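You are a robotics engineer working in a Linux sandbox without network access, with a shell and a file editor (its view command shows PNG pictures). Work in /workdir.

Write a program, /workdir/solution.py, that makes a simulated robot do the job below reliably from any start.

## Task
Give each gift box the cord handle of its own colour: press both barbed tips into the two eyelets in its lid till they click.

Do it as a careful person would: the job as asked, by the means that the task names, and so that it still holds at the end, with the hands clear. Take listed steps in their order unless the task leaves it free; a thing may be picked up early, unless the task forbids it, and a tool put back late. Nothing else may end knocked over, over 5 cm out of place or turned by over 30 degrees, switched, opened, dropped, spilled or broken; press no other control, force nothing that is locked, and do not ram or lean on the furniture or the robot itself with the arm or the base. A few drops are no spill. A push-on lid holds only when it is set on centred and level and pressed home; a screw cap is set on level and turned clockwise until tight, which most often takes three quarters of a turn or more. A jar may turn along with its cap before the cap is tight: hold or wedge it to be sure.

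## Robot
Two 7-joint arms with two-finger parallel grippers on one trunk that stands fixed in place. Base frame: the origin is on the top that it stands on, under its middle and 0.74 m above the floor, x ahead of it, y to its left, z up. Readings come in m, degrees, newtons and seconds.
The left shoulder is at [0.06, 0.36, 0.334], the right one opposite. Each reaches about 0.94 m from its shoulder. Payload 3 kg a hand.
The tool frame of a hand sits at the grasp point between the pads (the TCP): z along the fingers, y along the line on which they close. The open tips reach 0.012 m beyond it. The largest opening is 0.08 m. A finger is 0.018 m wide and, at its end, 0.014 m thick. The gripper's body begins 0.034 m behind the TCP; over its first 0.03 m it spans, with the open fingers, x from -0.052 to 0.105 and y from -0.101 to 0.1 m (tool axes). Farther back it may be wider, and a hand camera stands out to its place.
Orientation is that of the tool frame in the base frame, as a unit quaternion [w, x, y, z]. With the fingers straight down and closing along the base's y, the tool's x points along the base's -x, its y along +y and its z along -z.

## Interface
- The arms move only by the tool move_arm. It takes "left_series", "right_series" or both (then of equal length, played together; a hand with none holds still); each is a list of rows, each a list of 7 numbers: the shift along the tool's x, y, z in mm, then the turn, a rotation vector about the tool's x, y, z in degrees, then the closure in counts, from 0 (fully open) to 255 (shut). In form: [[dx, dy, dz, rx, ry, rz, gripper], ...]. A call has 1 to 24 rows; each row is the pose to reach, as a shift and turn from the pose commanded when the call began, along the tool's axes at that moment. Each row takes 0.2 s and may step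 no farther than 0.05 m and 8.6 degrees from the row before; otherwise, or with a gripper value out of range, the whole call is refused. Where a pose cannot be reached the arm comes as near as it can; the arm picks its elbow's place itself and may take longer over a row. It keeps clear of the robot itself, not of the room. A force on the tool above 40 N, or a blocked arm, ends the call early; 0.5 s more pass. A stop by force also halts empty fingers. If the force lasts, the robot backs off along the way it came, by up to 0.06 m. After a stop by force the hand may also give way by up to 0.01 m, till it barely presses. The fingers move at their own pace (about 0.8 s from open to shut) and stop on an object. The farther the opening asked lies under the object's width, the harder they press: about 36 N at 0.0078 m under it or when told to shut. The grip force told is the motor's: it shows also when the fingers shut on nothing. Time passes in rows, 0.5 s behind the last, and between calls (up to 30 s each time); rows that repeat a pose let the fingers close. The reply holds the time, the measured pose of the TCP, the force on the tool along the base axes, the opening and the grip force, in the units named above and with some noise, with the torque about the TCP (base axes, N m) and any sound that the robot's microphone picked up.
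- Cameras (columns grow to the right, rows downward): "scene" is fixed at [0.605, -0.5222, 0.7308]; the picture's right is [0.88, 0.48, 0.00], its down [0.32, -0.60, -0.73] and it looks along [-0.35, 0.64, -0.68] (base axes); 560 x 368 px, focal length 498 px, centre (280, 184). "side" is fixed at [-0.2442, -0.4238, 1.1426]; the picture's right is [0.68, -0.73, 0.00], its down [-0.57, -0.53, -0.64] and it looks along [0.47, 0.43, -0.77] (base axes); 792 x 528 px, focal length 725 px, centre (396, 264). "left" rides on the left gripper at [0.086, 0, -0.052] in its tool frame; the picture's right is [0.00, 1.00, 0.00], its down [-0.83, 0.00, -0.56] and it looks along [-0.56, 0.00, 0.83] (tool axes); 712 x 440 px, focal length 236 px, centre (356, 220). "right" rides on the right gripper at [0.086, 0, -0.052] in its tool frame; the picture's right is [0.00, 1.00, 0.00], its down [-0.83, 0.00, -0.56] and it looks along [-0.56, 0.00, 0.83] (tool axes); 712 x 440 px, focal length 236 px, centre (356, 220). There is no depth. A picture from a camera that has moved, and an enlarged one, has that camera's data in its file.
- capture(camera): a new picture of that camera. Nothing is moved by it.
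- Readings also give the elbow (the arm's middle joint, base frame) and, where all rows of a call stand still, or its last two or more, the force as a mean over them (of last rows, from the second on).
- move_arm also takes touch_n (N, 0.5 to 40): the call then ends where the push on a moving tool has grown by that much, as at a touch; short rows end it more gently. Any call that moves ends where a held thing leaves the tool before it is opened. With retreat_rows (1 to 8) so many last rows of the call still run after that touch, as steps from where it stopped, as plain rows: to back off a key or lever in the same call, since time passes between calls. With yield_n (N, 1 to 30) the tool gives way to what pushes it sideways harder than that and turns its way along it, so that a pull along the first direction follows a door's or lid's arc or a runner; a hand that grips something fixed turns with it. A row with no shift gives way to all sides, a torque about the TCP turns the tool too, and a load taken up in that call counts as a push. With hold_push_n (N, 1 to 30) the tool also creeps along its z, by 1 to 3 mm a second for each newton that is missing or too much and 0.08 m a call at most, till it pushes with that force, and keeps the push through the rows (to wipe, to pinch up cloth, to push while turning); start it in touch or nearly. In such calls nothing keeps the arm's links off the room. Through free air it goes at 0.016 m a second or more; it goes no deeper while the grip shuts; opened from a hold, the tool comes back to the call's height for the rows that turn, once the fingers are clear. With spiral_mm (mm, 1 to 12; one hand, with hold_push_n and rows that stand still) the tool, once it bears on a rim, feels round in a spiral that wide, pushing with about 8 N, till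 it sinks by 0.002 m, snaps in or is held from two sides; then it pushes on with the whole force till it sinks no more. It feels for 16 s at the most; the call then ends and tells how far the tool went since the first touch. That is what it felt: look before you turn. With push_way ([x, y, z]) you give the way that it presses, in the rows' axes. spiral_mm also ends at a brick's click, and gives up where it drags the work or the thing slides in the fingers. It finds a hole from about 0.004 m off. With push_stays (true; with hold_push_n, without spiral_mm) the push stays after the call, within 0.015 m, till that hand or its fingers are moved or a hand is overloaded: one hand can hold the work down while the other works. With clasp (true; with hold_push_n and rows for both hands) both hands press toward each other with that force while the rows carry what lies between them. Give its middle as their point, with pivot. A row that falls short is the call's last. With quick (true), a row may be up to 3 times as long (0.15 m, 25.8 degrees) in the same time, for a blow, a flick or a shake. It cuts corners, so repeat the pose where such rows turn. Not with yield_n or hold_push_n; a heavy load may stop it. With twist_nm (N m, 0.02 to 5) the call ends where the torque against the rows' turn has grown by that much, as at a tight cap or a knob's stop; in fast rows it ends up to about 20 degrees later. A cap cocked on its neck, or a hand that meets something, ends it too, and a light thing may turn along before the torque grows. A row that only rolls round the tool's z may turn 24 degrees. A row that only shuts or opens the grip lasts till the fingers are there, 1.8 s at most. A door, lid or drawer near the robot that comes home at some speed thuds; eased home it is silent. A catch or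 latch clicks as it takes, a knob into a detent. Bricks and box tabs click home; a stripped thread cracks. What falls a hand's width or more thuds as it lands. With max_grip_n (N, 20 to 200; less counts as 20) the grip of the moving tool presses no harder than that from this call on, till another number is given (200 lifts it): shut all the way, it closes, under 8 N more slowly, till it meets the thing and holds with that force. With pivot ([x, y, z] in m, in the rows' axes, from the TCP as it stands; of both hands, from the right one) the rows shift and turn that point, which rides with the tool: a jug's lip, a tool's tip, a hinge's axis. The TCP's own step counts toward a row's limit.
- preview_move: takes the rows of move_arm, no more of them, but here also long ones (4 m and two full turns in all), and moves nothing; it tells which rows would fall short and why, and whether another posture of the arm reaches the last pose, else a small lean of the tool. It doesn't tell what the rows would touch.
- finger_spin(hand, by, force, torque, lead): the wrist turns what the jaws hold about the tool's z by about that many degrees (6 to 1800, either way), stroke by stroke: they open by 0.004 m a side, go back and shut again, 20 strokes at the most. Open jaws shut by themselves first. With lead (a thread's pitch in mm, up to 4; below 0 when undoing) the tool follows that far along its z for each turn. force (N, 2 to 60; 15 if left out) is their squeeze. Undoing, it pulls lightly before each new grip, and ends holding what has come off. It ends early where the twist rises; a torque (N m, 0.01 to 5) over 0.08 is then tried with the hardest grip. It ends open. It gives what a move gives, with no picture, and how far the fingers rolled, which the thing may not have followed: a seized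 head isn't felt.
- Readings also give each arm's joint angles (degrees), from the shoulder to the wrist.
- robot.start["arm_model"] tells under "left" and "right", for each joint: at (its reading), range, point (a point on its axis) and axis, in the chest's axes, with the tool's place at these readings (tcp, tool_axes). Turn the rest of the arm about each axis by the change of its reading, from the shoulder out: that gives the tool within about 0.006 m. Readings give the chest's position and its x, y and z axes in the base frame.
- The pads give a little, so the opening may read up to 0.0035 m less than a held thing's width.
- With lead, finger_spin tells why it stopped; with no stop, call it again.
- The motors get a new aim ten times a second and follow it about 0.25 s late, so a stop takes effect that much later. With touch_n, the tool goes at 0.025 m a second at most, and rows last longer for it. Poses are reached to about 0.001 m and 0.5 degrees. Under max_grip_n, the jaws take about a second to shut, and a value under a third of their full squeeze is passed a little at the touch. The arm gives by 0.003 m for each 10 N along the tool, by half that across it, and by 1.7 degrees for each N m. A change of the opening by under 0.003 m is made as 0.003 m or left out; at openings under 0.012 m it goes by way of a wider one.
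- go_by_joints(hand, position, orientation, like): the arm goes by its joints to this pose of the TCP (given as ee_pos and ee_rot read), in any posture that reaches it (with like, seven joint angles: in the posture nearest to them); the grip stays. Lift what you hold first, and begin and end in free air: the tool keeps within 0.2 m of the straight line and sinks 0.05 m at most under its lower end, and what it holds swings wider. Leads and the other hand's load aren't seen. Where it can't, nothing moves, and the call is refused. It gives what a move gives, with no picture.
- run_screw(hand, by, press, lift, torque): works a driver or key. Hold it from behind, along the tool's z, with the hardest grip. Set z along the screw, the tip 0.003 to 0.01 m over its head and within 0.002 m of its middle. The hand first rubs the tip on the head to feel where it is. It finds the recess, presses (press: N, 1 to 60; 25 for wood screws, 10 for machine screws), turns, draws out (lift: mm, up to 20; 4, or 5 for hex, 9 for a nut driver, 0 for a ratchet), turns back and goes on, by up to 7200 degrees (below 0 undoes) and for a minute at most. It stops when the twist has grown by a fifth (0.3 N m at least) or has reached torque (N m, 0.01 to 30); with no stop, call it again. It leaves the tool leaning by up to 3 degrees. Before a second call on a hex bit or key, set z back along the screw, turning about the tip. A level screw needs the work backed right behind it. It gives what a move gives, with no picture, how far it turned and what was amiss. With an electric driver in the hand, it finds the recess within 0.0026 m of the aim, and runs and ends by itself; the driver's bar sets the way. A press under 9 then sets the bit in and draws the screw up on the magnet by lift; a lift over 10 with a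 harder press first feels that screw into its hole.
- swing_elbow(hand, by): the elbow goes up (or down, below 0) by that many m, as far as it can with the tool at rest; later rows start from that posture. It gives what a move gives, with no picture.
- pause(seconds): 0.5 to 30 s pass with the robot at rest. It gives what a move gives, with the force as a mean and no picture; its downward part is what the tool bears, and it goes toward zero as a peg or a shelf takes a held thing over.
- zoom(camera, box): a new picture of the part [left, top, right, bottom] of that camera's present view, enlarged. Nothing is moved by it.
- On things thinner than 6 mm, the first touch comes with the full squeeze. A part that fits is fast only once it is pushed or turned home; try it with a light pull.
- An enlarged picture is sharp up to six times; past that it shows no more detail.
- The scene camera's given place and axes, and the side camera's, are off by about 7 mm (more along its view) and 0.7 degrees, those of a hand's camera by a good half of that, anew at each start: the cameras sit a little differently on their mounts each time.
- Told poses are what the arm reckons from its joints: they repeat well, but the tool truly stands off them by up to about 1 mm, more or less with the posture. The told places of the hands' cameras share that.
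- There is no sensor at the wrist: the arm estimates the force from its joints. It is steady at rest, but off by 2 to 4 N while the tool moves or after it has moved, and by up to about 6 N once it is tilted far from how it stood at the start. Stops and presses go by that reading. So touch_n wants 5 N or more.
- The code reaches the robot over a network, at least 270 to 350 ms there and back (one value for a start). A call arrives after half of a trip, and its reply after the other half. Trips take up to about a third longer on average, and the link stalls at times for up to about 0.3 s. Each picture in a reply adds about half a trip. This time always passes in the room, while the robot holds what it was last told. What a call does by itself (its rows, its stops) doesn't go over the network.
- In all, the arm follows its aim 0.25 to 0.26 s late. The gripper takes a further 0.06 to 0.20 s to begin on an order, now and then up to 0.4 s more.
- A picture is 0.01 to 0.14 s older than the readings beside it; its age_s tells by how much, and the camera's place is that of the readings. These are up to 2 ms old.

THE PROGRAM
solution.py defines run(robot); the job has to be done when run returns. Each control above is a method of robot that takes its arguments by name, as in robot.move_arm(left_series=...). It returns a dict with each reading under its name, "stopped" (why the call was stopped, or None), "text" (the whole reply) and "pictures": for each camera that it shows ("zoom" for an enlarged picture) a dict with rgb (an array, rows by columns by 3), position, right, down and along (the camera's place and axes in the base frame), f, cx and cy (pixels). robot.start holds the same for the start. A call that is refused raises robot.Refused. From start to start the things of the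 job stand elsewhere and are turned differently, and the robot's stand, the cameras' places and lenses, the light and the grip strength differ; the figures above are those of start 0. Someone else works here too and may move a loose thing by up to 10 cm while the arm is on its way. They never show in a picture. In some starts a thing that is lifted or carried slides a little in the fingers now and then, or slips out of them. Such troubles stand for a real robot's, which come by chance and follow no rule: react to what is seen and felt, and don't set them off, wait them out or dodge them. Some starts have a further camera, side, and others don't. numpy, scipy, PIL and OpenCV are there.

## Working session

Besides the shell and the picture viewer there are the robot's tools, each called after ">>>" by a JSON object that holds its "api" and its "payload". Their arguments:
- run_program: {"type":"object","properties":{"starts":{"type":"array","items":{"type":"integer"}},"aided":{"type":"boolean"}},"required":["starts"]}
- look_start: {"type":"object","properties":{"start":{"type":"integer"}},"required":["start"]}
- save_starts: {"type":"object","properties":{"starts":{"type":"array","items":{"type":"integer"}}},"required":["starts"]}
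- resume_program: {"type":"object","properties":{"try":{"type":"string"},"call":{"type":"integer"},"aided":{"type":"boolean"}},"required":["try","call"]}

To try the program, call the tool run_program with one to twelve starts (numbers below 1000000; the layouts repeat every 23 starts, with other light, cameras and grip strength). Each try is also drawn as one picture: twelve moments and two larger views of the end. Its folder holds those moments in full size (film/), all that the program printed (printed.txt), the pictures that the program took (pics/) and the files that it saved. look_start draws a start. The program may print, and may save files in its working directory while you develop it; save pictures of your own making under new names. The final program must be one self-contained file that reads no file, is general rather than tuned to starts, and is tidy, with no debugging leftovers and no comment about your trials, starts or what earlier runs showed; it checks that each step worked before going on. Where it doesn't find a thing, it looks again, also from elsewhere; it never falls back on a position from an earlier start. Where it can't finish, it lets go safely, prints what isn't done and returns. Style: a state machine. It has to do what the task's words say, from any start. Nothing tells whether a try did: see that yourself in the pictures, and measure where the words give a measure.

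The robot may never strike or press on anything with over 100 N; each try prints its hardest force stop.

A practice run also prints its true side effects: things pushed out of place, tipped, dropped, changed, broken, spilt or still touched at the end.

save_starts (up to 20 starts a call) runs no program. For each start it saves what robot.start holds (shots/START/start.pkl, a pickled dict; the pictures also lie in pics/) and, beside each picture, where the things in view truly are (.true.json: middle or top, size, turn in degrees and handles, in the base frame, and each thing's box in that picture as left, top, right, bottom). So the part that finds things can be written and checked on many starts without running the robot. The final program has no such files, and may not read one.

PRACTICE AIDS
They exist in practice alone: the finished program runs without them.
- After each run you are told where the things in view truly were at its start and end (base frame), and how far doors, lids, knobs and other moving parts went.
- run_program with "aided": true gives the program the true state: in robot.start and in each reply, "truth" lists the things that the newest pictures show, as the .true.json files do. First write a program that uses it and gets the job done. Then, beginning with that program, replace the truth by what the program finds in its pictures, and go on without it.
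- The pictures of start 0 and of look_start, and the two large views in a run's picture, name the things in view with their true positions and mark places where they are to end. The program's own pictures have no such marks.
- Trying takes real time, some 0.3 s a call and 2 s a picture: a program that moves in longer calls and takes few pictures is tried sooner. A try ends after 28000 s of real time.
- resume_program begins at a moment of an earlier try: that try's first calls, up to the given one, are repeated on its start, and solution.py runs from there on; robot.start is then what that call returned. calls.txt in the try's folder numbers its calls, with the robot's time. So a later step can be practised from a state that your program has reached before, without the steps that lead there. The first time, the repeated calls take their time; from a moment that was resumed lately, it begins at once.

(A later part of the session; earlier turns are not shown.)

```bash
cd /workdir && cat src/c_arm.py; sed -n 1,260p src/d_world.py
```

```text
# ---------------------------------------------------------------- the arms

class Chain:
    """An arm's kinematics, for many postures at once."""

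    def __init__(self, model, chest):
        self.rest = np.array(model["at"])
        self.low, self.high = np.array(model["range"]).T
        self.points = np.array(model["point"]) + chest
        self.axes = unit(np.array(model["axis"]))
        crosses = [np.cross(np.eye(3), axis) for axis in self.axes]
        self.terms = [np.c_[cross, cross @ cross, *line] for cross, *line in zip(crosses, self.points, self.axes)]
        self.tcp = np.array(model["tcp"]) + chest
        self.tool = np.array(model["tool_axes"]).T

    def forward(self, joints):
        """The tool's places and axes, and each joint's point and axis."""
        count = len(joints)
        turn, shift = np.eye(3)[..., None].repeat(count, 2), np.zeros((3, count))
        points, axes = np.zeros((7, 3, count)), np.zeros((7, 3, count))
        for i, angle in enumerate(np.radians(joints - self.rest).T):
            terms = self.terms[i].T @ turn
            points[i], axes[i] = terms[:, 6] + shift, terms[:, 7]
            turn = turn + np.sin(angle) * terms[:, :3] + (1 - np.cos(angle)) * terms[:, 3:6]
            shift = points[i] - self.points[i] @ turn
        return [np.moveaxis(part, -1, 0) for part in (self.tcp @ turn + shift, self.tool.T @ turn, points, axes)]

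    def seeds(self, place, turn):
        """First guesses for each tool pose, with the elbow and the wrist in several postures."""
        postures = np.array([(swing, 30, -0.7 * swing, 130, wrist, 30, 0)
                             for swing in range(-56, 89, 8) for wrist in (-120, 0, 120)], float)
        joints = np.tile(postures, (len(place), 1))
        place, turn = np.repeat(place, len(postures), 0), np.repeat(turn, len(postures), 0)
        reach = place - 0.2 * turn[:, :, 2] - self.points[0]
        joints[:, 0] += np.degrees(np.arctan2(reach[:, 1], reach[:, 0])) * self.axes[0, 2]
        _, tool, _, axes = self.forward(joints)
        rest = tool.transpose(0, 2, 1) @ turn
        roll = np.arctan2(rest[:, 1, 0] - rest[:, 0, 1], rest[:, 0, 0] + rest[:, 1, 1])
        joints[:, 6] += np.degrees(roll) * np.sign((axes[:, 6] * tool[:, :, 2]).sum(1))
        return joints, len(postures)

    def solve(self, place, turn, joints, rounds=7, fresh=False, lever=0.3):
        """Joint angles near the given ones, and how far each is inside its range (below 0: no solution).

        A fresh guess first keeps its shoulder's swing, then gives it up to get off the joints' limits.
        The lever weighs the tool's turn against its place.
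        """
        middle, span = (self.low + self.high) / 2, (self.high - self.low) / 2
        for left in range(18 if fresh else rounds, 0, -1):
            at, tool, points, axes = self.forward(joints)
            error = np.c_[place - at, lever * spin_of(turn @ tool.transpose(0, 2, 1))]
            slope = np.concatenate([np.cross(axes, at[:, None] - points), lever * axes], 2)
            wish = np.zeros_like(joints)
            if left > 9:
                slope[:, 0] = 0.0
            elif fresh and left > 2:
                joints = middle + wrap(joints - middle)
                wish = np.radians(np.sign(middle - joints) * np.clip(np.abs(joints - middle) - span + 16, 0, 16))
            error_left = error - np.einsum("nj,njk->nk", wish, slope)
            inner = slope.transpose(0, 2, 1) @ slope + 1e-4 * np.eye(6)
            step = wish + (slope @ np.linalg.solve(inner, error_left[..., None]))[..., 0]
            joints = joints + np.degrees(step * np.minimum(1.0, 0.6 / (np.abs(step).max(1, keepdims=True) + 1e-9)))
        return joints, np.where(length(error)[:, None] < 0.002, span - np.abs(joints - middle), -99.0)

    def link_spheres(self, joints):
        """The elbow, the forearm and the wrist as spheres' middles."""
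        points, axes = self.forward(joints)[2:]
        share = np.linspace(0.0, 1.0, 6)[:, None]
        elbow, across = points[:, 3, None], 0.05 * axes[:, 3, None]
        forearm = elbow * (1 - share) + points[:, 5, None] * share
        return np.concatenate([elbow + across, elbow - across, forearm], 1)

    def parked_line(self):
        """A line through the parked arm, from its foot to its hand."""
        place, _, points, _ = self.forward(PARK_JOINTS[None])
        return [points[0, 0] * LEVEL, points[0, 0], points[0, 2], points[0, 5], place[0] + 0.05 * UP]


class Arm:
    """One arm: its readings, its moves and its camera."""

    def __init__(self, robot, side):
        self.robot, self.side = robot, side
        self.chain = Chain(robot.start["arm_model"][side], np.array(robot.start["chest position"]))
        self.neighbour = [point * [1, -1, 1] for point in self.chain.parked_line()]
        self.foot = self.chain.points[0] * LEVEL
        self.reply = robot.start
        self.closure = 0.0
        self.mount = np.zeros(6)
        self.parked = False
        lens = robot.start["pictures"][side]
        self.focal, self.picture_size = lens["f"], np.array(lens["rgb"].shape[1::-1])

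    def read(self, name):
        return np.array(self.reply[f"{self.side}_{name}"], float)

    @property
    def place(self):
        return self.read("ee_pos")

    @property
    def turn(self):
        return Rotation.from_quat(np.roll(self.read("ee_rot"), -1)).as_matrix()

    @property
    def joints(self):
        return self.read("joint angles")

    @property
    def pose(self):
        turn = self.turn
        angle = bearing(turn[:, 1]) - 90.0
        return np.r_[self.place, angle, np.degrees(np.arctan2(turn[:, 2] @ heading(angle), -turn[2, 2]))]

    @property
    def holds(self):
        """Whether the fingers are shut on something as thick as a tip."""
        return self.closure > 250 and 0.008 < self.read("gripper_width") < 0.015

    def send(self, rows, **options):
        self.reply = self.robot.move_arm(**{f"{self.side}_series": rows}, **options)
        return not self.reply["stopped"]

    def row(self, origin, place, turn):
        shift = origin[1].T @ (place - origin[0]) * 1000
        spin = Rotation.from_matrix(origin[1].T @ turn).as_rotvec(degrees=True)
        return [*map(float, shift), *map(float, spin), self.closure]

    def steps(self, poses, stride, swing):
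        """Tool frames from here through the poses, no more than a stride and a swing apart."""
        steps = [(self.place, self.turn)]
        for place, turn in zip(*frames(poses)):
            last_place, last_turn = steps[-1]
            spin = Rotation.from_matrix(last_turn.T @ turn).as_rotvec(degrees=True)
            count = int(max(np.linalg.norm(place - last_place) / stride, np.linalg.norm(spin) / swing)) + 1
            steps += [(last_place + (place - last_place) * share,
                       last_turn @ Rotation.from_rotvec(spin * share, degrees=True).as_matrix())
                      for share in np.arange(1, count + 1) / count]
        return steps

    def reaches(self, poses):
        """Whether the robot expects to get through these poses from its present posture."""
        steps = self.steps(poses, 0.25, 30.0)
        rows = [self.row(steps[0], *step) for step in steps[1:25]]
        return "short" not in self.robot.preview_move(**{f"{self.side}_series": rows})["text"]

    def follow(self, poses, stride=0.035, **options):
        """Go through the poses in straight lines; tell whether the last one was reached."""
        steps = self.steps(poses, stride, 7.5)
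        for first in range(0, len(steps) - 1, 22):
            if not self.send([self.row(steps[first], *step) for step in steps[first + 1:first + 23]], **options):
                return False
        return self.is_at(*steps[-1])

    def is_at(self, place, turn):
        off = Rotation.from_matrix(self.turn.T @ turn).magnitude()
        return np.linalg.norm(self.place - place) < 0.005 and np.degrees(off) < 3.0

    def nudge(self, shift, **options):
        """Shift the commanded pose by a short step in base axes."""
        row = self.row((np.zeros(3), self.turn), np.asarray(shift, float), self.turn)
        return self.send([row, row], **options)

    def set_opening(self, width):
        self.closure = float(255 * (1 - width / 0.08))

    def grip(self, width):
        self.set_opening(width)
        self.send([[0, 0, 0, 0, 0, 0, self.closure]] * 3)

    def swing_to(self, joints, splits=2):
        """Go to a posture by the joints, in shorter legs if need be; tell whether that worked."""
        place, turn = (part[0] for part in self.chain.forward(joints[None])[:2])
        quaternion = np.roll(Rotation.from_matrix(turn).as_quat(), 1)
        try:
            self.reply = self.robot.go_by_joints(hand=self.side, position=place.tolist(),
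                                                 orientation=quaternion.tolist(), like=joints.tolist())
        except self.robot.Refused:
            return splits > 0 and all(self.swing_to(stop, splits - 1) for stop in ((self.joints + joints) / 2, joints))
        return self.is_at(place, turn) and not self.reply["stopped"]

    def from_camera(self, point):
        return CAMERA_AXES.T @ (self.turn.T @ (point - self.place) - CAMERA_AT)

    def sees(self, point):
        """Whether a point is in the part of the camera's picture that the fingers leave free."""
        right, down, along = self.from_camera(point)
        return abs(right) < 1.35 * along and -0.85 * along < down < 0.05 * along

    def look(self, target=None, radius=None):
        """A picture from the hand's camera: all of it, or enlarged about a target."""
        if target is None:
            return View(self.robot.capture(camera=self.side)["pictures"][self.side], self.mount)
        seen = self.from_camera(target)
        depth, size = max(seen[2], 0.02), self.picture_size
        half = size / size[1] * np.clip(self.focal * radius / depth, size[1] / 12, size[1] / 2)
        middle = np.clip(size / 2 + self.focal * seen[:2] / depth, half, size - half)
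        box = np.round(np.r_[middle - half, middle + half]).astype(int).tolist()
        return View(self.robot.zoom(camera=self.side, box=box)["pictures"]["zoom"], self.mount)


# ---------------------------------------------------------------- the table and what is on it

@dataclass(eq=False)
class Box:
    hue: float
    middle: np.ndarray
    angle: float
    seated: list = field(default_factory=lambda: [False, False])
    mishaps: int = 0
    tried: list = field(default_factory=list)

    @property
    def empty(self):
        return [which for which in (0, 1) if not self.seated[which]]

    @property
    def anchor(self):
        """Where the cord leaves the tip that is in, or None."""
        return self.eyelet(self.seated.index(True)) + SLEEVE_LENGTH * UP if any(self.seated) else None

    def eyelet(self, which):
        return self.middle + (which - 0.5) * EYELET_GAP * heading(self.angle)

    def corners(self):
        axes = np.array([heading(self.angle), heading(self.angle + 90.0), UP])
        return self.middle * [1, 1, 0.5] + (np.array(list(product((-1, 1), repeat=3))) * BOX_HALF) @ axes


@dataclass(eq=False)
class Tip:
    """A tip that lies flat: the middle of its sleeve's front face and its barb's heading.

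    It is covered when another handle lies across its cord.
    """
    box: Box
    front: np.ndarray
    angle: float
    score: float = 0.0
    covered: bool = False

    @property
    def middle(self):
        return self.front - SLEEVE_LENGTH / 2 * heading(self.angle)

    @property
    def grip(self):
        return self.front - GRIP_BACK * heading(self.angle)

    def is_apart_from(self, other):
        return np.linalg.norm(self.middle - other.middle) > 0.011


@dataclass(eq=False)
class Hold:
    """A tip in the fingers: its nose in the tool frame, and its slant from the tool's x toward the tool's z.

    Its yaw is how far it points out of the plane between the pads.
    """
    nose: np.ndarray
    slant: float
    yaw: float = 0.0
    is_seen: bool = True

    @classmethod
    def of(cls, tip, place, turn):
        axis = unit(heading(tip.angle) @ turn * [1, 0, 1])
        return cls((tip.grip - place) @ turn * [1, 0, 1] + (BARB_LENGTH + GRIP_BACK) * axis, bearing(axis[::2]))

    @property
    def axis(self):
        return heading(self.slant)[[0, 2, 1]]

    @property
    def middle(self):
        return self.nose - TIP_LENGTH / 2 * self.axis

    @property
    def stick_out(self):
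        return self.nose @ self.axis

    @property
    def is_fit_to_press(self):
        """Whether the tip slants so that the hand can set it upright, and is held near the end of its sleeve."""
        return 27.0 < self.slant < 62.0 and abs(self.yaw) < 5.0 and 0.026 < self.stick_out < 0.0355

    def is_like(self, other):
        return length(self.nose - other.nose) < 0.0013 and abs(self.slant - other.slant) < 3.0

    def upright(self, place, angle):
        """The hand's pose that has the nose at a place, pointing down."""
        return pose_with(self.nose, place, angle, 90.0 - self.slant)


class World:
    """What the arms have to keep clear of."""

    def __init__(self):
        self.boxes = []
        self.tips = []
        self.cords = {}
        self.chart_foot = 0.52

    def distance(self, points, arm=None):
        """From points to the nearest thing on the table or round it; for an arm, the other arm is one of them."""
        x, y, z = np.moveaxis(points, -1, 0)
        behind = x - self.chart_foot
        gaps = [np.maximum(0.486 * z - 0.874 * behind, z - 0.235), 0.19 - behind, 0.56 - np.abs(y),
                rod_distance(points, (0, 0, 0), (0, 0, 0.04), 0.06),
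                block_distance(points, (-0.015, 0, 0.1), 0.0, (0.1, 0.035, 0.02)),
                rod_distance(points, *POLE)]
        if arm is not None:
            gaps += [rod_distance(points, *ends, 0.125) for ends in zip(arm.neighbour, arm.neighbour[1:])]
        for box in self.boxes:
            gaps.append(block_distance(points, box.middle * [1, 1, 0.5], box.angle, BOX_HALF))
            gaps += [rod_distance(points, box.eyelet(which), box.eyelet(which) + 0.02 * UP, 0.007)
                     for which in (0, 1) if box.seated[which]]
        return np.min(gaps, 0)

    def hand_cost(self, arm, place, turn, slack=0.0):
        """How tight it is for the hand at each tool pose; infinite where it would touch."""
        body = place[:, None] + HAND_BODY[:, :3] @ turn.transpose(0, 2, 1)
        fingers = place[:, None] + HAND_FINGERS[:, :3] @ turn.transpose(0, 2, 1)
        gaps = np.minimum(self.distance(body, arm), rod_distance(body, arm.foot, arm.foot + 0.08 * UP, 0.11))
        room = (np.minimum(gaps + slack, body[..., 2] + 0.004) - HAND_BODY[:, 3]).min(1)
        return 2 * squeeze(room, 0.005, 0.025) + squeeze(self.distance(fingers).min(1) + slack / 3, 0.001, 0.004)

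    def cord_gap(self, start, end, boxes):
        """How far from a line on the table the handles of these boxes keep, but for a few specks."""
        places = np.vstack([np.ones((6, 3))] + [self.cords[box] for box in boxes if box in self.cords])
        return np.partition(rod_distance(places * LEVEL, start * LEVEL, end * LEVEL, 0.0), 5)[5]

    def tangle(self, start, end, box):
        """How likely this box's handle is to catch another when laid along a line: from 0 to 1."""
        gap = self.cord_gap(start, end, [other for other in self.boxes if other is not box])
        return float(np.clip((0.06 - gap) / 0.05, 0.0, 1.0) ** 2)

    def table_room(self, arms, start, end):
        """How far a line on the table keeps from the boxes, the chart and the robot."""
        places = np.linspace(start, end, 6) * LEVEL + 0.03 * UP
        return min(self.distance(places, arm).min() for arm in arms)

    def arm_cost(self, arm, joints, slack=0.0):
        """How tight it is for the arm in each posture; the elbow, whose place is unsure, shuns the cameras' pole."""
        links = arm.chain.link_spheres(joints)
        room = np.minimum(self.distance(links, arm), links[..., 2]).min(1) - LINK_RADIUS + slack
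        from_pole = rod_distance(links, *POLE).min(1) - LINK_RADIUS + slack
        return squeeze(room, 0.005, 0.05) + 4.0 * squeeze(from_pole, 0.015, 0.06)


def squeeze(room, least, ample):
    """A cost that is nothing with ample room, 1 with the least, and infinite below that."""
    return np.where(room < least, np.inf, np.clip((ample - room) / (ample - least), 0.0, 1.0) ** 2)


# ---------------------------------------------------------------- planning

@dataclass(eq=False)
class Plan:
    """Poses for a hand to follow, with the arm's postures at the first and the last of them."""
    cost: float
    arm: Arm
    poses: np.ndarray
    joints: tuple
    about: object = None
    is_sweep: bool = False

    def is_like(self, other):
        off = np.abs(self.poses[-1] - other.poses[-1])
        return self.arm is other.arm and off[:3].max() < 0.03 and np.abs(wrap(off[3:])).max() < 12.0


def easiest(plans):
    return sorted((plan for plan in plans if np.isfinite(plan.cost)), key=lambda plan: plan.cost)


def fresh_first(plans, box):
    """The plans, easiest first; those that were tried before for the box's next tip cost more."""
    return easiest(replace(plan, cost=plan.cost + 4.0 * sum(map(plan.is_like, box.tried))) for plan in plans)


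def least_cost(plans):
    return min((plan.cost for plan in plans), default=np.inf)


def rehearse(world, arm, joints, paths, slack=0.0):
    """The strain on an arm that follows each path from a posture at its first pose.

    Near a limit of one of its joints, the elbow's apart, the robot swings the arm in ways that can't be foreseen.
    So it does where a nearly straight wrist has to whirl round.
    """
    strain = world.arm_cost(arm, joints, slack)
    for k in range(1, paths.shape[1]):
        change = paths[:, k] - paths[:, k - 1]
        change[:, 3] = wrap(change[:, 3])
        count = int((np.abs(change) / [0.07, 0.07, 0.07, 15.0, 15.0]).max()) + 1
        for step in range(1, count + 1):
            before = joints
            joints, margins = arm.chain.solve(*frames(paths[:, k - 1] + change * step / count), before, rounds=4)
            margins = margins + 250.0 * slack
            limits = squeeze(margins.min(1), 4.0, 22.0) + 3.0 * squeeze(np.delete(margins, 3, 1).min(1), 4.0, 16.0)
            whirl = np.clip(np.abs(joints - before)[:, 4] / 15.0 - 1.5, 0.0, 3.0)
            strain = np.maximum(strain, limits + whirl + world.arm_cost(arm, joints, slack))
    return joints, strain


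def rate(world, arm, options, key=0):
    """Plans for those options (path, cost of its own, what it is about) that the arm can follow, easiest first.

    The postures are sought at the pose numbered key.
    """
    if not options:
        return []
    paths = np.array([option[0] for option in options], float)
    place, turn = frames(paths)
    tight = np.zeros(len(paths))
    for k in sorted(range(paths.shape[1]), key=lambda k: abs(k - key)):
        free = np.isfinite(tight)
        tight[free] = np.maximum(tight[free], world.hand_cost(arm, place[free, k], turn[free, k]))
    index = np.flatnonzero(np.isfinite(tight))
    joints, count = arm.chain.seeds(place[index, key], turn[index, key])
    index = np.repeat(index, count)
    for k in range(key, -1, -1):
        joints, margins = arm.chain.solve(place[index, k], turn[index, k], joints, fresh=k == key)
        keep = np.flatnonzero(margins.min(1) > 4.0)
        keep = keep[np.unique(np.c_[index[keep], np.round(joints[keep] / 8.0)], return_index=True, axis=0)[1]]
        index, joints = index[keep], joints[keep]
    if not len(index):
        return []
    last, strain = rehearse(world, arm, joints, paths[index])
    total = tight[index] + strain + (joints[:, 2] ** 2 + last[:, 2] ** 2) / 200.0 ** 2
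    best = {(index[i], *np.round(joints[i, 4:] / 90.0)): i for i in np.argsort(-total)}
    return easiest(Plan(total[i] + options[n][1], arm, paths[n], (joints[i], last[i]), options[n][2])
                   for (n, *_), i in best.items())


def routes(world, arm, start, goal, load=None):
    """(cost, postures to go through) for the ways from one posture to another, easiest first.

    The load is the box whose handle is in the hand. It is carried low over the open table;
    where its cord is fast in the box, the hand stays near there and turns little.
    """
    anchor = load and load.anchor
    ends, turns = arm.chain.forward(np.array([start, goal]))[:2]
    cramped = np.isinf(world.hand_cost(arm, ends[:1], turns[:1]) + world.arm_cost(arm, start[None]))[0]
    ways = [[goal]]
    if anchor is None:
        ways += [[(start + goal) / 2 + [swing, -lift, 0, -lift / 2, 0, 0, 0], goal]
                 for lift, swing in product((15, 30), (0, -25, 25))] + [[PARK_JOINTS, goal]]
    for count in (1, 2, 3):
        share = np.arange(1, count + 1)[:, None] / (count + 1)
        places = ends[0] + (ends[1] - ends[0]) * share + 0.02 * UP
        joints, margins = arm.chain.solve(places, turns[0], start + (goal - start) * share, lever=0.0)
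        if margins.min() > 2.0:
            ways.append([*joints, goal])

    def cost(way):
        stops = [start, *way]
        joints = np.vstack([np.linspace(a, b, 24 // len(way) + 2)[1:] for a, b in zip(stops, stops[1:])])
```

```bash
cd /workdir && sed -n 260,520p src/d_world.py
```

```text
        joints = np.vstack([np.linspace(a, b, 24 // len(way) + 2)[1:] for a, b in zip(stops, stops[1:])])
        place, turn = arm.chain.forward(joints)[:2]
        tight = world.hand_cost(arm, place, turn) + world.arm_cost(arm, joints)
        escape = np.argmax(np.isfinite(tight)) if cramped else 0
        dip = max(ends[:, 2].min() - 0.02 - place[:, 2].min(), 0.0)
        total = tight[escape:].max() + 0.5 * escape + 30 * dip + 0.1 * len(way)
        if load is not None:
            total += 8 * np.maximum(place.max(0) - [load.middle[0], np.inf, CARRY_Z + 0.04], 0.0).sum()
        if anchor is not None:
            swing = length(spin_of(turn[:-1].transpose(0, 2, 1) @ turn[1:])).sum()
            total += squeeze(CORD_LENGTH - np.linalg.norm(place - anchor, axis=1).max(), 0.025, 0.05)
            total += (np.degrees(swing) / 180.0) ** 4
        return float(total)

    return sorted((way for way in zip(map(cost, ways), ways) if np.isfinite(way[0])), key=lambda way: way[0])


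def effort(start, goal):
    return float((((goal - start) / 250.0) ** 2).sum())


def reached_from(world, start, plans, load=None, count=6):
    """The easiest of the plans when the way to them from a posture is counted in."""
    plans = easiest(replace(plan, cost=plan.cost + effort(start, plan.joints[0])) for plan in plans)[:count]
    for plan in plans:
        ways = routes(world, plan.arm, start, plan.joints[0], load)
        plan.cost += ways[0][0] if ways else np.inf
    return easiest(plans)


def grasp_pose(tip, angle, tilt):
    """The pose that has the sleeve between the pads and the fingers' lowest edge just off the table."""
    return np.r_[tip.grip[:2], finger_drop(tilt) + (0.0015 if abs(tilt) > 20.0 else 0.0023), angle, tilt]


def way_down(grasp, box):
    """Straight down to a grasp, from as high as the tip can be lifted again."""
    return [at_height(grasp, 0.14 if any(box.seated) else CARRY_Z), raised(grasp, 0.11), raised(grasp, 0.035), grasp]


def way_in(hold, eyelet, angle):
    """From over the eyelet to the seat, and away along the fingers."""
    seat = hold.upright(eyelet - BARB_LENGTH * UP, angle)
    return [hold.upright(eyelet + HOVER * UP, angle), seat, backed_off(seat)]


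def crowding(world, tip):
    """The cost of cords and tips where the fingers close on a tip; another handle's cord may be lifted along."""
    place, side = tip.grip, heading(tip.angle + 90.0)
    own = min(world.cord_gap(place + 0.02 * way, place + 0.026 * way, [tip.box]) for way in (side, -side))
    other = world.cord_gap(place - 0.024 * side, place + 0.024 * side, set(world.boxes) - {tip.box})
    blocked = any(length(near.middle - place - 0.021 * way) < 0.02
                  for near, way in product(set(world.tips) - {tip}, (side, -side)))
    return 1.5 * (own < 0.008) + 7.0 * (other < 0.014) + 8.0 * blocked + 4.0 * tip.covered


def usual_hold(slant):
    """How a tip sits in fingers that took it leaning toward its barb."""
    tip = Tip(None, SLEEVE_RADIUS * UP, 0.0)
    return Hold.of(tip, *frames(grasp_pose(tip, 180.0, -slant)))


def slant_cost(slant):
    return ((slant - SLANTS[0]) / 15.0) ** 2


def plan_takes(world, arm, tips, slant, skews=(0.0,)):
    """Plans for taking any of these tips with the fingers leaning toward the barb."""
    def has_room(tip, skew):
        """At the steepest slant the hand's heel is too low to pass over another tip."""
        heel = tip.front - HEEL_BACK * heading(tip.angle + skew)
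        others = [other for other in world.tips if other.box is not tip.box]
        return slant < max(SLANTS) or all(length(other.middle - heel) > 0.04 for other in others)

    options = [(way_down(grasp_pose(tip, tip.angle + 180.0 + skew, -slant), tip.box),
                slant_cost(slant) + SKEWS[skew], tip) for tip, skew in product(tips, skews) if has_room(tip, skew)]
    return rate(world, arm, options, key=3)


def plan_any_take(world, arm, tips, turns=(180.0,), skews=(0.0,)):
    """Plans for taking a tip in whatever way there is room for; with the camera over its barb it can be regripped."""
    options = [(way_down(grasp_pose(tip, tip.angle + turn + skew, tilt), tip.box),
                (tilt / 60.0) ** 2 + DETOUR_COST * (not turn) + SKEWS[skew] / 2, tip)
               for tip, turn, skew, tilt in product(tips, turns, skews, (-42, -28, -14, 0, 14, 24))]
    return rate(world, arm, options, key=3)


def plan_sweeps(world, arm, tips):
    """Plans for pushing any of these tips toward the open table, the fingers passing over its cord."""
    options = []
    for tip, way in product(tips, range(105, 256, 15)):
        start, end = (tip.middle + far * heading(way) for far in (-0.024, 0.04))
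        cost = 2.0 * abs(heading(way) @ heading(tip.angle)) + 4.0 * world.tangle(start, end, tip.box)
        cost += 3.0 * squeeze(world.table_room([arm], end, end), 0.03, 0.12)
        for turn, tilt in product((180, 150, 210, 0), (0.0, 20.0, -20.0)) if np.isfinite(cost) else ():
            first, last = (np.r_[place[:2], finger_drop(tilt) + 0.005, way + turn, tilt] for place in (start, end))
            options.append((way_down(first, tip.box) + [last], cost, tip))
    return [replace(plan, is_sweep=True) for plan in rate(world, arm, options, key=3)]


def plan_last_eyelet(world, arm, hold, box):
    """Plans for pressing a held tip into the eyelet that is left."""
    which, = box.empty
    eyelet = box.eyelet(which)
    to_first = bearing(box.middle - eyelet)
    options = [([hold.upright(eyelet + 0.08 * UP, angle)] + way_in(hold, eyelet, angle),
                float(abs(wrap(angle + 180.0 - to_first)) < 25.0), which) for angle in PRESS_HEADINGS]
    return rate(world, arm, options, key=2)


def plan_first_eyelet(world, arm, hold, box, ways_out):
    """Plans for letting the hanging tip down on the table and going on from there to an eyelet in view."""
    seats = rate(world, arm, [(way_in(hold, box.eyelet(which), angle), 0.0, (which, angle))
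                              for which, angle in product((0, 1), PRESS_HEADINGS)], key=1)
    seats, plans = sorted({seat.about for seat in seats}), []
    for swings in ((0.0,), (-35.0, 35.0), (-75.0, 75.0)):
        options = []
        for (which, out, cost), (there, angle), swing in product(ways_out, seats, swings):
            if which == there and abs(wrap(out - angle)) >= 75.0:
                last = way_in(hold, box.eyelet(which), angle)
                path = []
                for far, z, upright, share in LAY_OUT_PATH:
                    place = last[0][:3] + far * heading(out) - share * HANG_AHEAD * heading(angle + share * swing)
                    path.append(np.r_[place[:2], z, angle + share * swing, last[0][4] - upright])
                options.append((path + last, cost + abs(swing) / 100.0, which))
        plans += rate(world, arm, options, key=len(LAY_OUT_PATH) + 1)
        if least_cost(plans) < 4.0:
            break
    return easiest(plans)


def second_tip_costs(world, arms, tips):
    """For places where a box's second tip might lie: how hard it would be to take it at all, and to press it in."""
    any_way, direct = dict.fromkeys(tips, 10.0), dict.fromkeys(tips, 10.0)
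    for arm in arms:
        for take in plan_any_take(world, arm, tips):
            any_way[take.about] = min(any_way[take.about], take.cost)
        for slant in SLANTS:
            presses = plan_last_eyelet(world, arm, usual_hold(slant), tips[0].box)
            for take, press in product(plan_takes(world, arm, tips, slant), presses):
                twist = (wrap(press.poses[0, 3] - take.poses[0, 3]) / 130.0) ** 4
                cost = take.cost + press.cost + effort(take.joints[0], press.joints[0]) + twist
                direct[take.about] = min(direct[take.about], cost)
    return np.array(list(any_way.values())), np.array(list(direct.values()))


def lay_outs(world, arms, box):
    """For a box without tips: (eyelet, heading from it, cost) for each good way to lay out the second tip."""
    found = []
    for which in () if any(box.seated) else (0, 1):
        tips = [Tip(box, (box.eyelet(which) + LAY_OUT * heading(out)) * LEVEL + SLEEVE_RADIUS * UP, out)
                for out in range(60, 301, 10)]
        box.seated[which] = True
        any_way, direct = second_tip_costs(world, arms, tips)
        box.seated[which] = False
        costs = gaussian_filter1d(0.8 * any_way + 0.2 * direct, 1.0, mode="constant", cval=10.0) + 0.5 * direct.min()
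        for tip, cost in zip(tips, costs):
            line = tip.front - 0.06 * heading(tip.angle), tip.front + 0.02 * heading(tip.angle)
            if world.table_room(arms, *line) > 0.025:
                found.append((which, tip.angle, cost + 6.0 * world.tangle(*line, box)))
    return sorted(found, key=lambda way: way[2])[:10]


def plan_press(world, arm, hold, box, ways_out):
    """Plans for pressing a held tip into the box."""
    if any(box.seated):
        return fresh_first(plan_last_eyelet(world, arm, hold, box), box)
    return fresh_first(plan_first_eyelet(world, arm, hold, box, ways_out), box)


def plan_presses(world, arms, box):
    """For each arm and slant: the plans for pressing the box's next tip in."""
    ways_out = lay_outs(world, arms, box)
    return {(arm, slant): plan_press(world, arm, usual_hold(slant), box, ways_out)
            for arm, slant in product(arms, SLANTS)}


def onward_cost(world, joints, presses, box):
    """How hard it is to get from a posture to the best of these presses; only a tethered tip may have no way there."""
    return least_cost(reached_from(world, joints, presses, box) if any(box.seated) else presses)


def plan_handle(world, arms, box, tips):
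    """Plans for getting at one of these tips, with what follows counted in: the press, or else a regrip first."""
    plans, presses = [], plan_presses(world, arms, box)
    for arm in arms:
        for slant in SLANTS:
            plans += [replace(take, cost=take.cost + onward_cost(world, take.joints[0], presses[arm, slant], box))
                      for take in plan_takes(world, arm, tips, slant, SKEWS)[:4]]
        rest = min(least_cost(ways) + HAND_OVER_COST * (presser is not arm) for (presser, _), ways in presses.items())
        detours = plan_any_take(world, arm, tips, (180.0, 0.0), SKEWS)
        detours += plan_sweeps(world, arm, tips) if box.mishaps or not detours else []
        rest = DETOUR_COST + min(rest, 20.0) + any(box.seated)
        plans += [replace(plan, cost=plan.cost + rest + SWEEP_COST * plan.is_sweep) for plan in detours]
    return easiest(plans)


def free_spots(world, arms, box):
    """(cost, tip, where its cord comes from) for places where a box's tip can be laid."""
    def lying(place, angle):
        return Tip(box, place * LEVEL + SLEEVE_RADIUS * UP, angle)

    if any(box.seated):
        turns = LAY_TURNS + (DOUBLING_TURNS if box.mishaps > 4 else ())
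        spots = [((turn / 90.0) ** 2, lying(box.anchor + (LAY_OUT - abs(turn) / 4000) * heading(out), out + turn),
                  box.anchor + 0.08 * heading(out)) for out, turn in product(range(70, 291, 10), turns)]
    else:
        tips = [lying(np.array([x, y, 0.0]), angle) for x, y, angle in
                product((0.16, 0.22, 0.28, 0.34), np.arange(-0.4, 0.41, 0.08), range(0, 360, 30))]
        spots = [(0.3 * bool(bend), tip, tip.front - TRAIL * heading(tip.angle + bend))
                 for tip, bend in product(tips, (0, -50, 50))]
    return [(cost + 6.0 * world.tangle(source, tip.front, box), tip, source) for cost, tip, source in spots
            if world.table_room(arms, source, tip.front) > 0.025]


def later_costs(world, presses, tips):
    """For places where a tip might be left: how hard it would be for either hand to take it and press it in."""
    costs = dict.fromkeys(tips, 20.0)
    for (arm, slant), plans in presses.items():
        for take in plan_takes(world, arm, list(costs), slant) if plans else []:
            costs[take.about] = min(costs[take.about], HAND_OVER_COST + take.cost + least_cost(plans))
    return [costs[tip] for tip in tips]


def plan_lay_down(world, arms, arm, hold, box, regrip):
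    """Plans for laying the held tip flat, or with its barb a little up, and its cord drawn out behind it.

    Those that are about a tip end with a new grip on it, the others with the hand drawn back.
    """
    backward = hold.axis[0] < 0
    flat = -wrap(hold.slant - 180.0 * backward)
    tilts = {np.clip(flat - up, -50.0, 24.0): up / 15.0 for up in ((0.0,) if backward else (BARB_UP, 0.0))}
    gripped = hold.nose - (BARB_LENGTH + GRIP_BACK) * hold.axis
    stops = ((0.0, 0.12),) if any(box.seated) else ((1.0, 0.32), (1.0, 0.245), (0.45, 0.115))
    spots, presses, plans = free_spots(world, arms, box), plan_presses(world, arms, box), []
    slants = [slant for slant in SLANTS if regrip and not backward and presses[arm, slant]]
    for slant in slants + [None] if spots else []:
        takes = [grasp_pose(tip, tip.angle + 180.0, -(slant or SLANTS[0])) for _, tip, _ in spots]
        tight = world.hand_cost(arm, *frames(takes))
        if not slant:
            tight = np.minimum(tight, 3.0) + later_costs(world, presses, [tip for _, tip, _ in spots])
        options = []
        for ((cost, tip, source), take, more), tilt in product(zip(spots, takes, tight), tilts):
            place = take[:3] * LEVEL + SLEEVE_RADIUS * UP - 0.003 * tilts[tilt] * heading(tip.angle)
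            end = pose_with(gripped, place, take[3] - 180.0 * backward, tilt)
            end[2] = max(end[2], grasp_pose(tip, 0.0, tilt)[2]) + 0.001
            back = np.r_[(source - end[:3])[:2], 0.0, 0.0, 0.0]
            last = take if slant else backed_off(end)
            path = [at_height(end + share * back, z) for share, z in stops] + [raised(end, 0.025), end]
            options.append((path + [last, at_height(last, 0.14)], cost + more + tilts[tilt], tip if slant else None))
        options = sorted(options, key=lambda option: option[1])[:400]
        for plan in fresh_first(rate(world, arm, options, key=len(stops) + 2), box)[:8]:
            onward = onward_cost(world, plan.joints[-1], presses[arm, slant], box) if slant else 0.0
            plans.append(replace(plan, cost=plan.cost + onward + slant_cost(slant or SLANTS[0])))
    return easiest(plans)


def plan_put_back(world, arm, grasp, box):
    """Plans for putting the held tip back where it was taken."""
    return rate(world, arm, [(way_down(grasp, box) + [raised(grasp, 0.035), raised(grasp, 0.11)], 40.0, None)], key=3)
```

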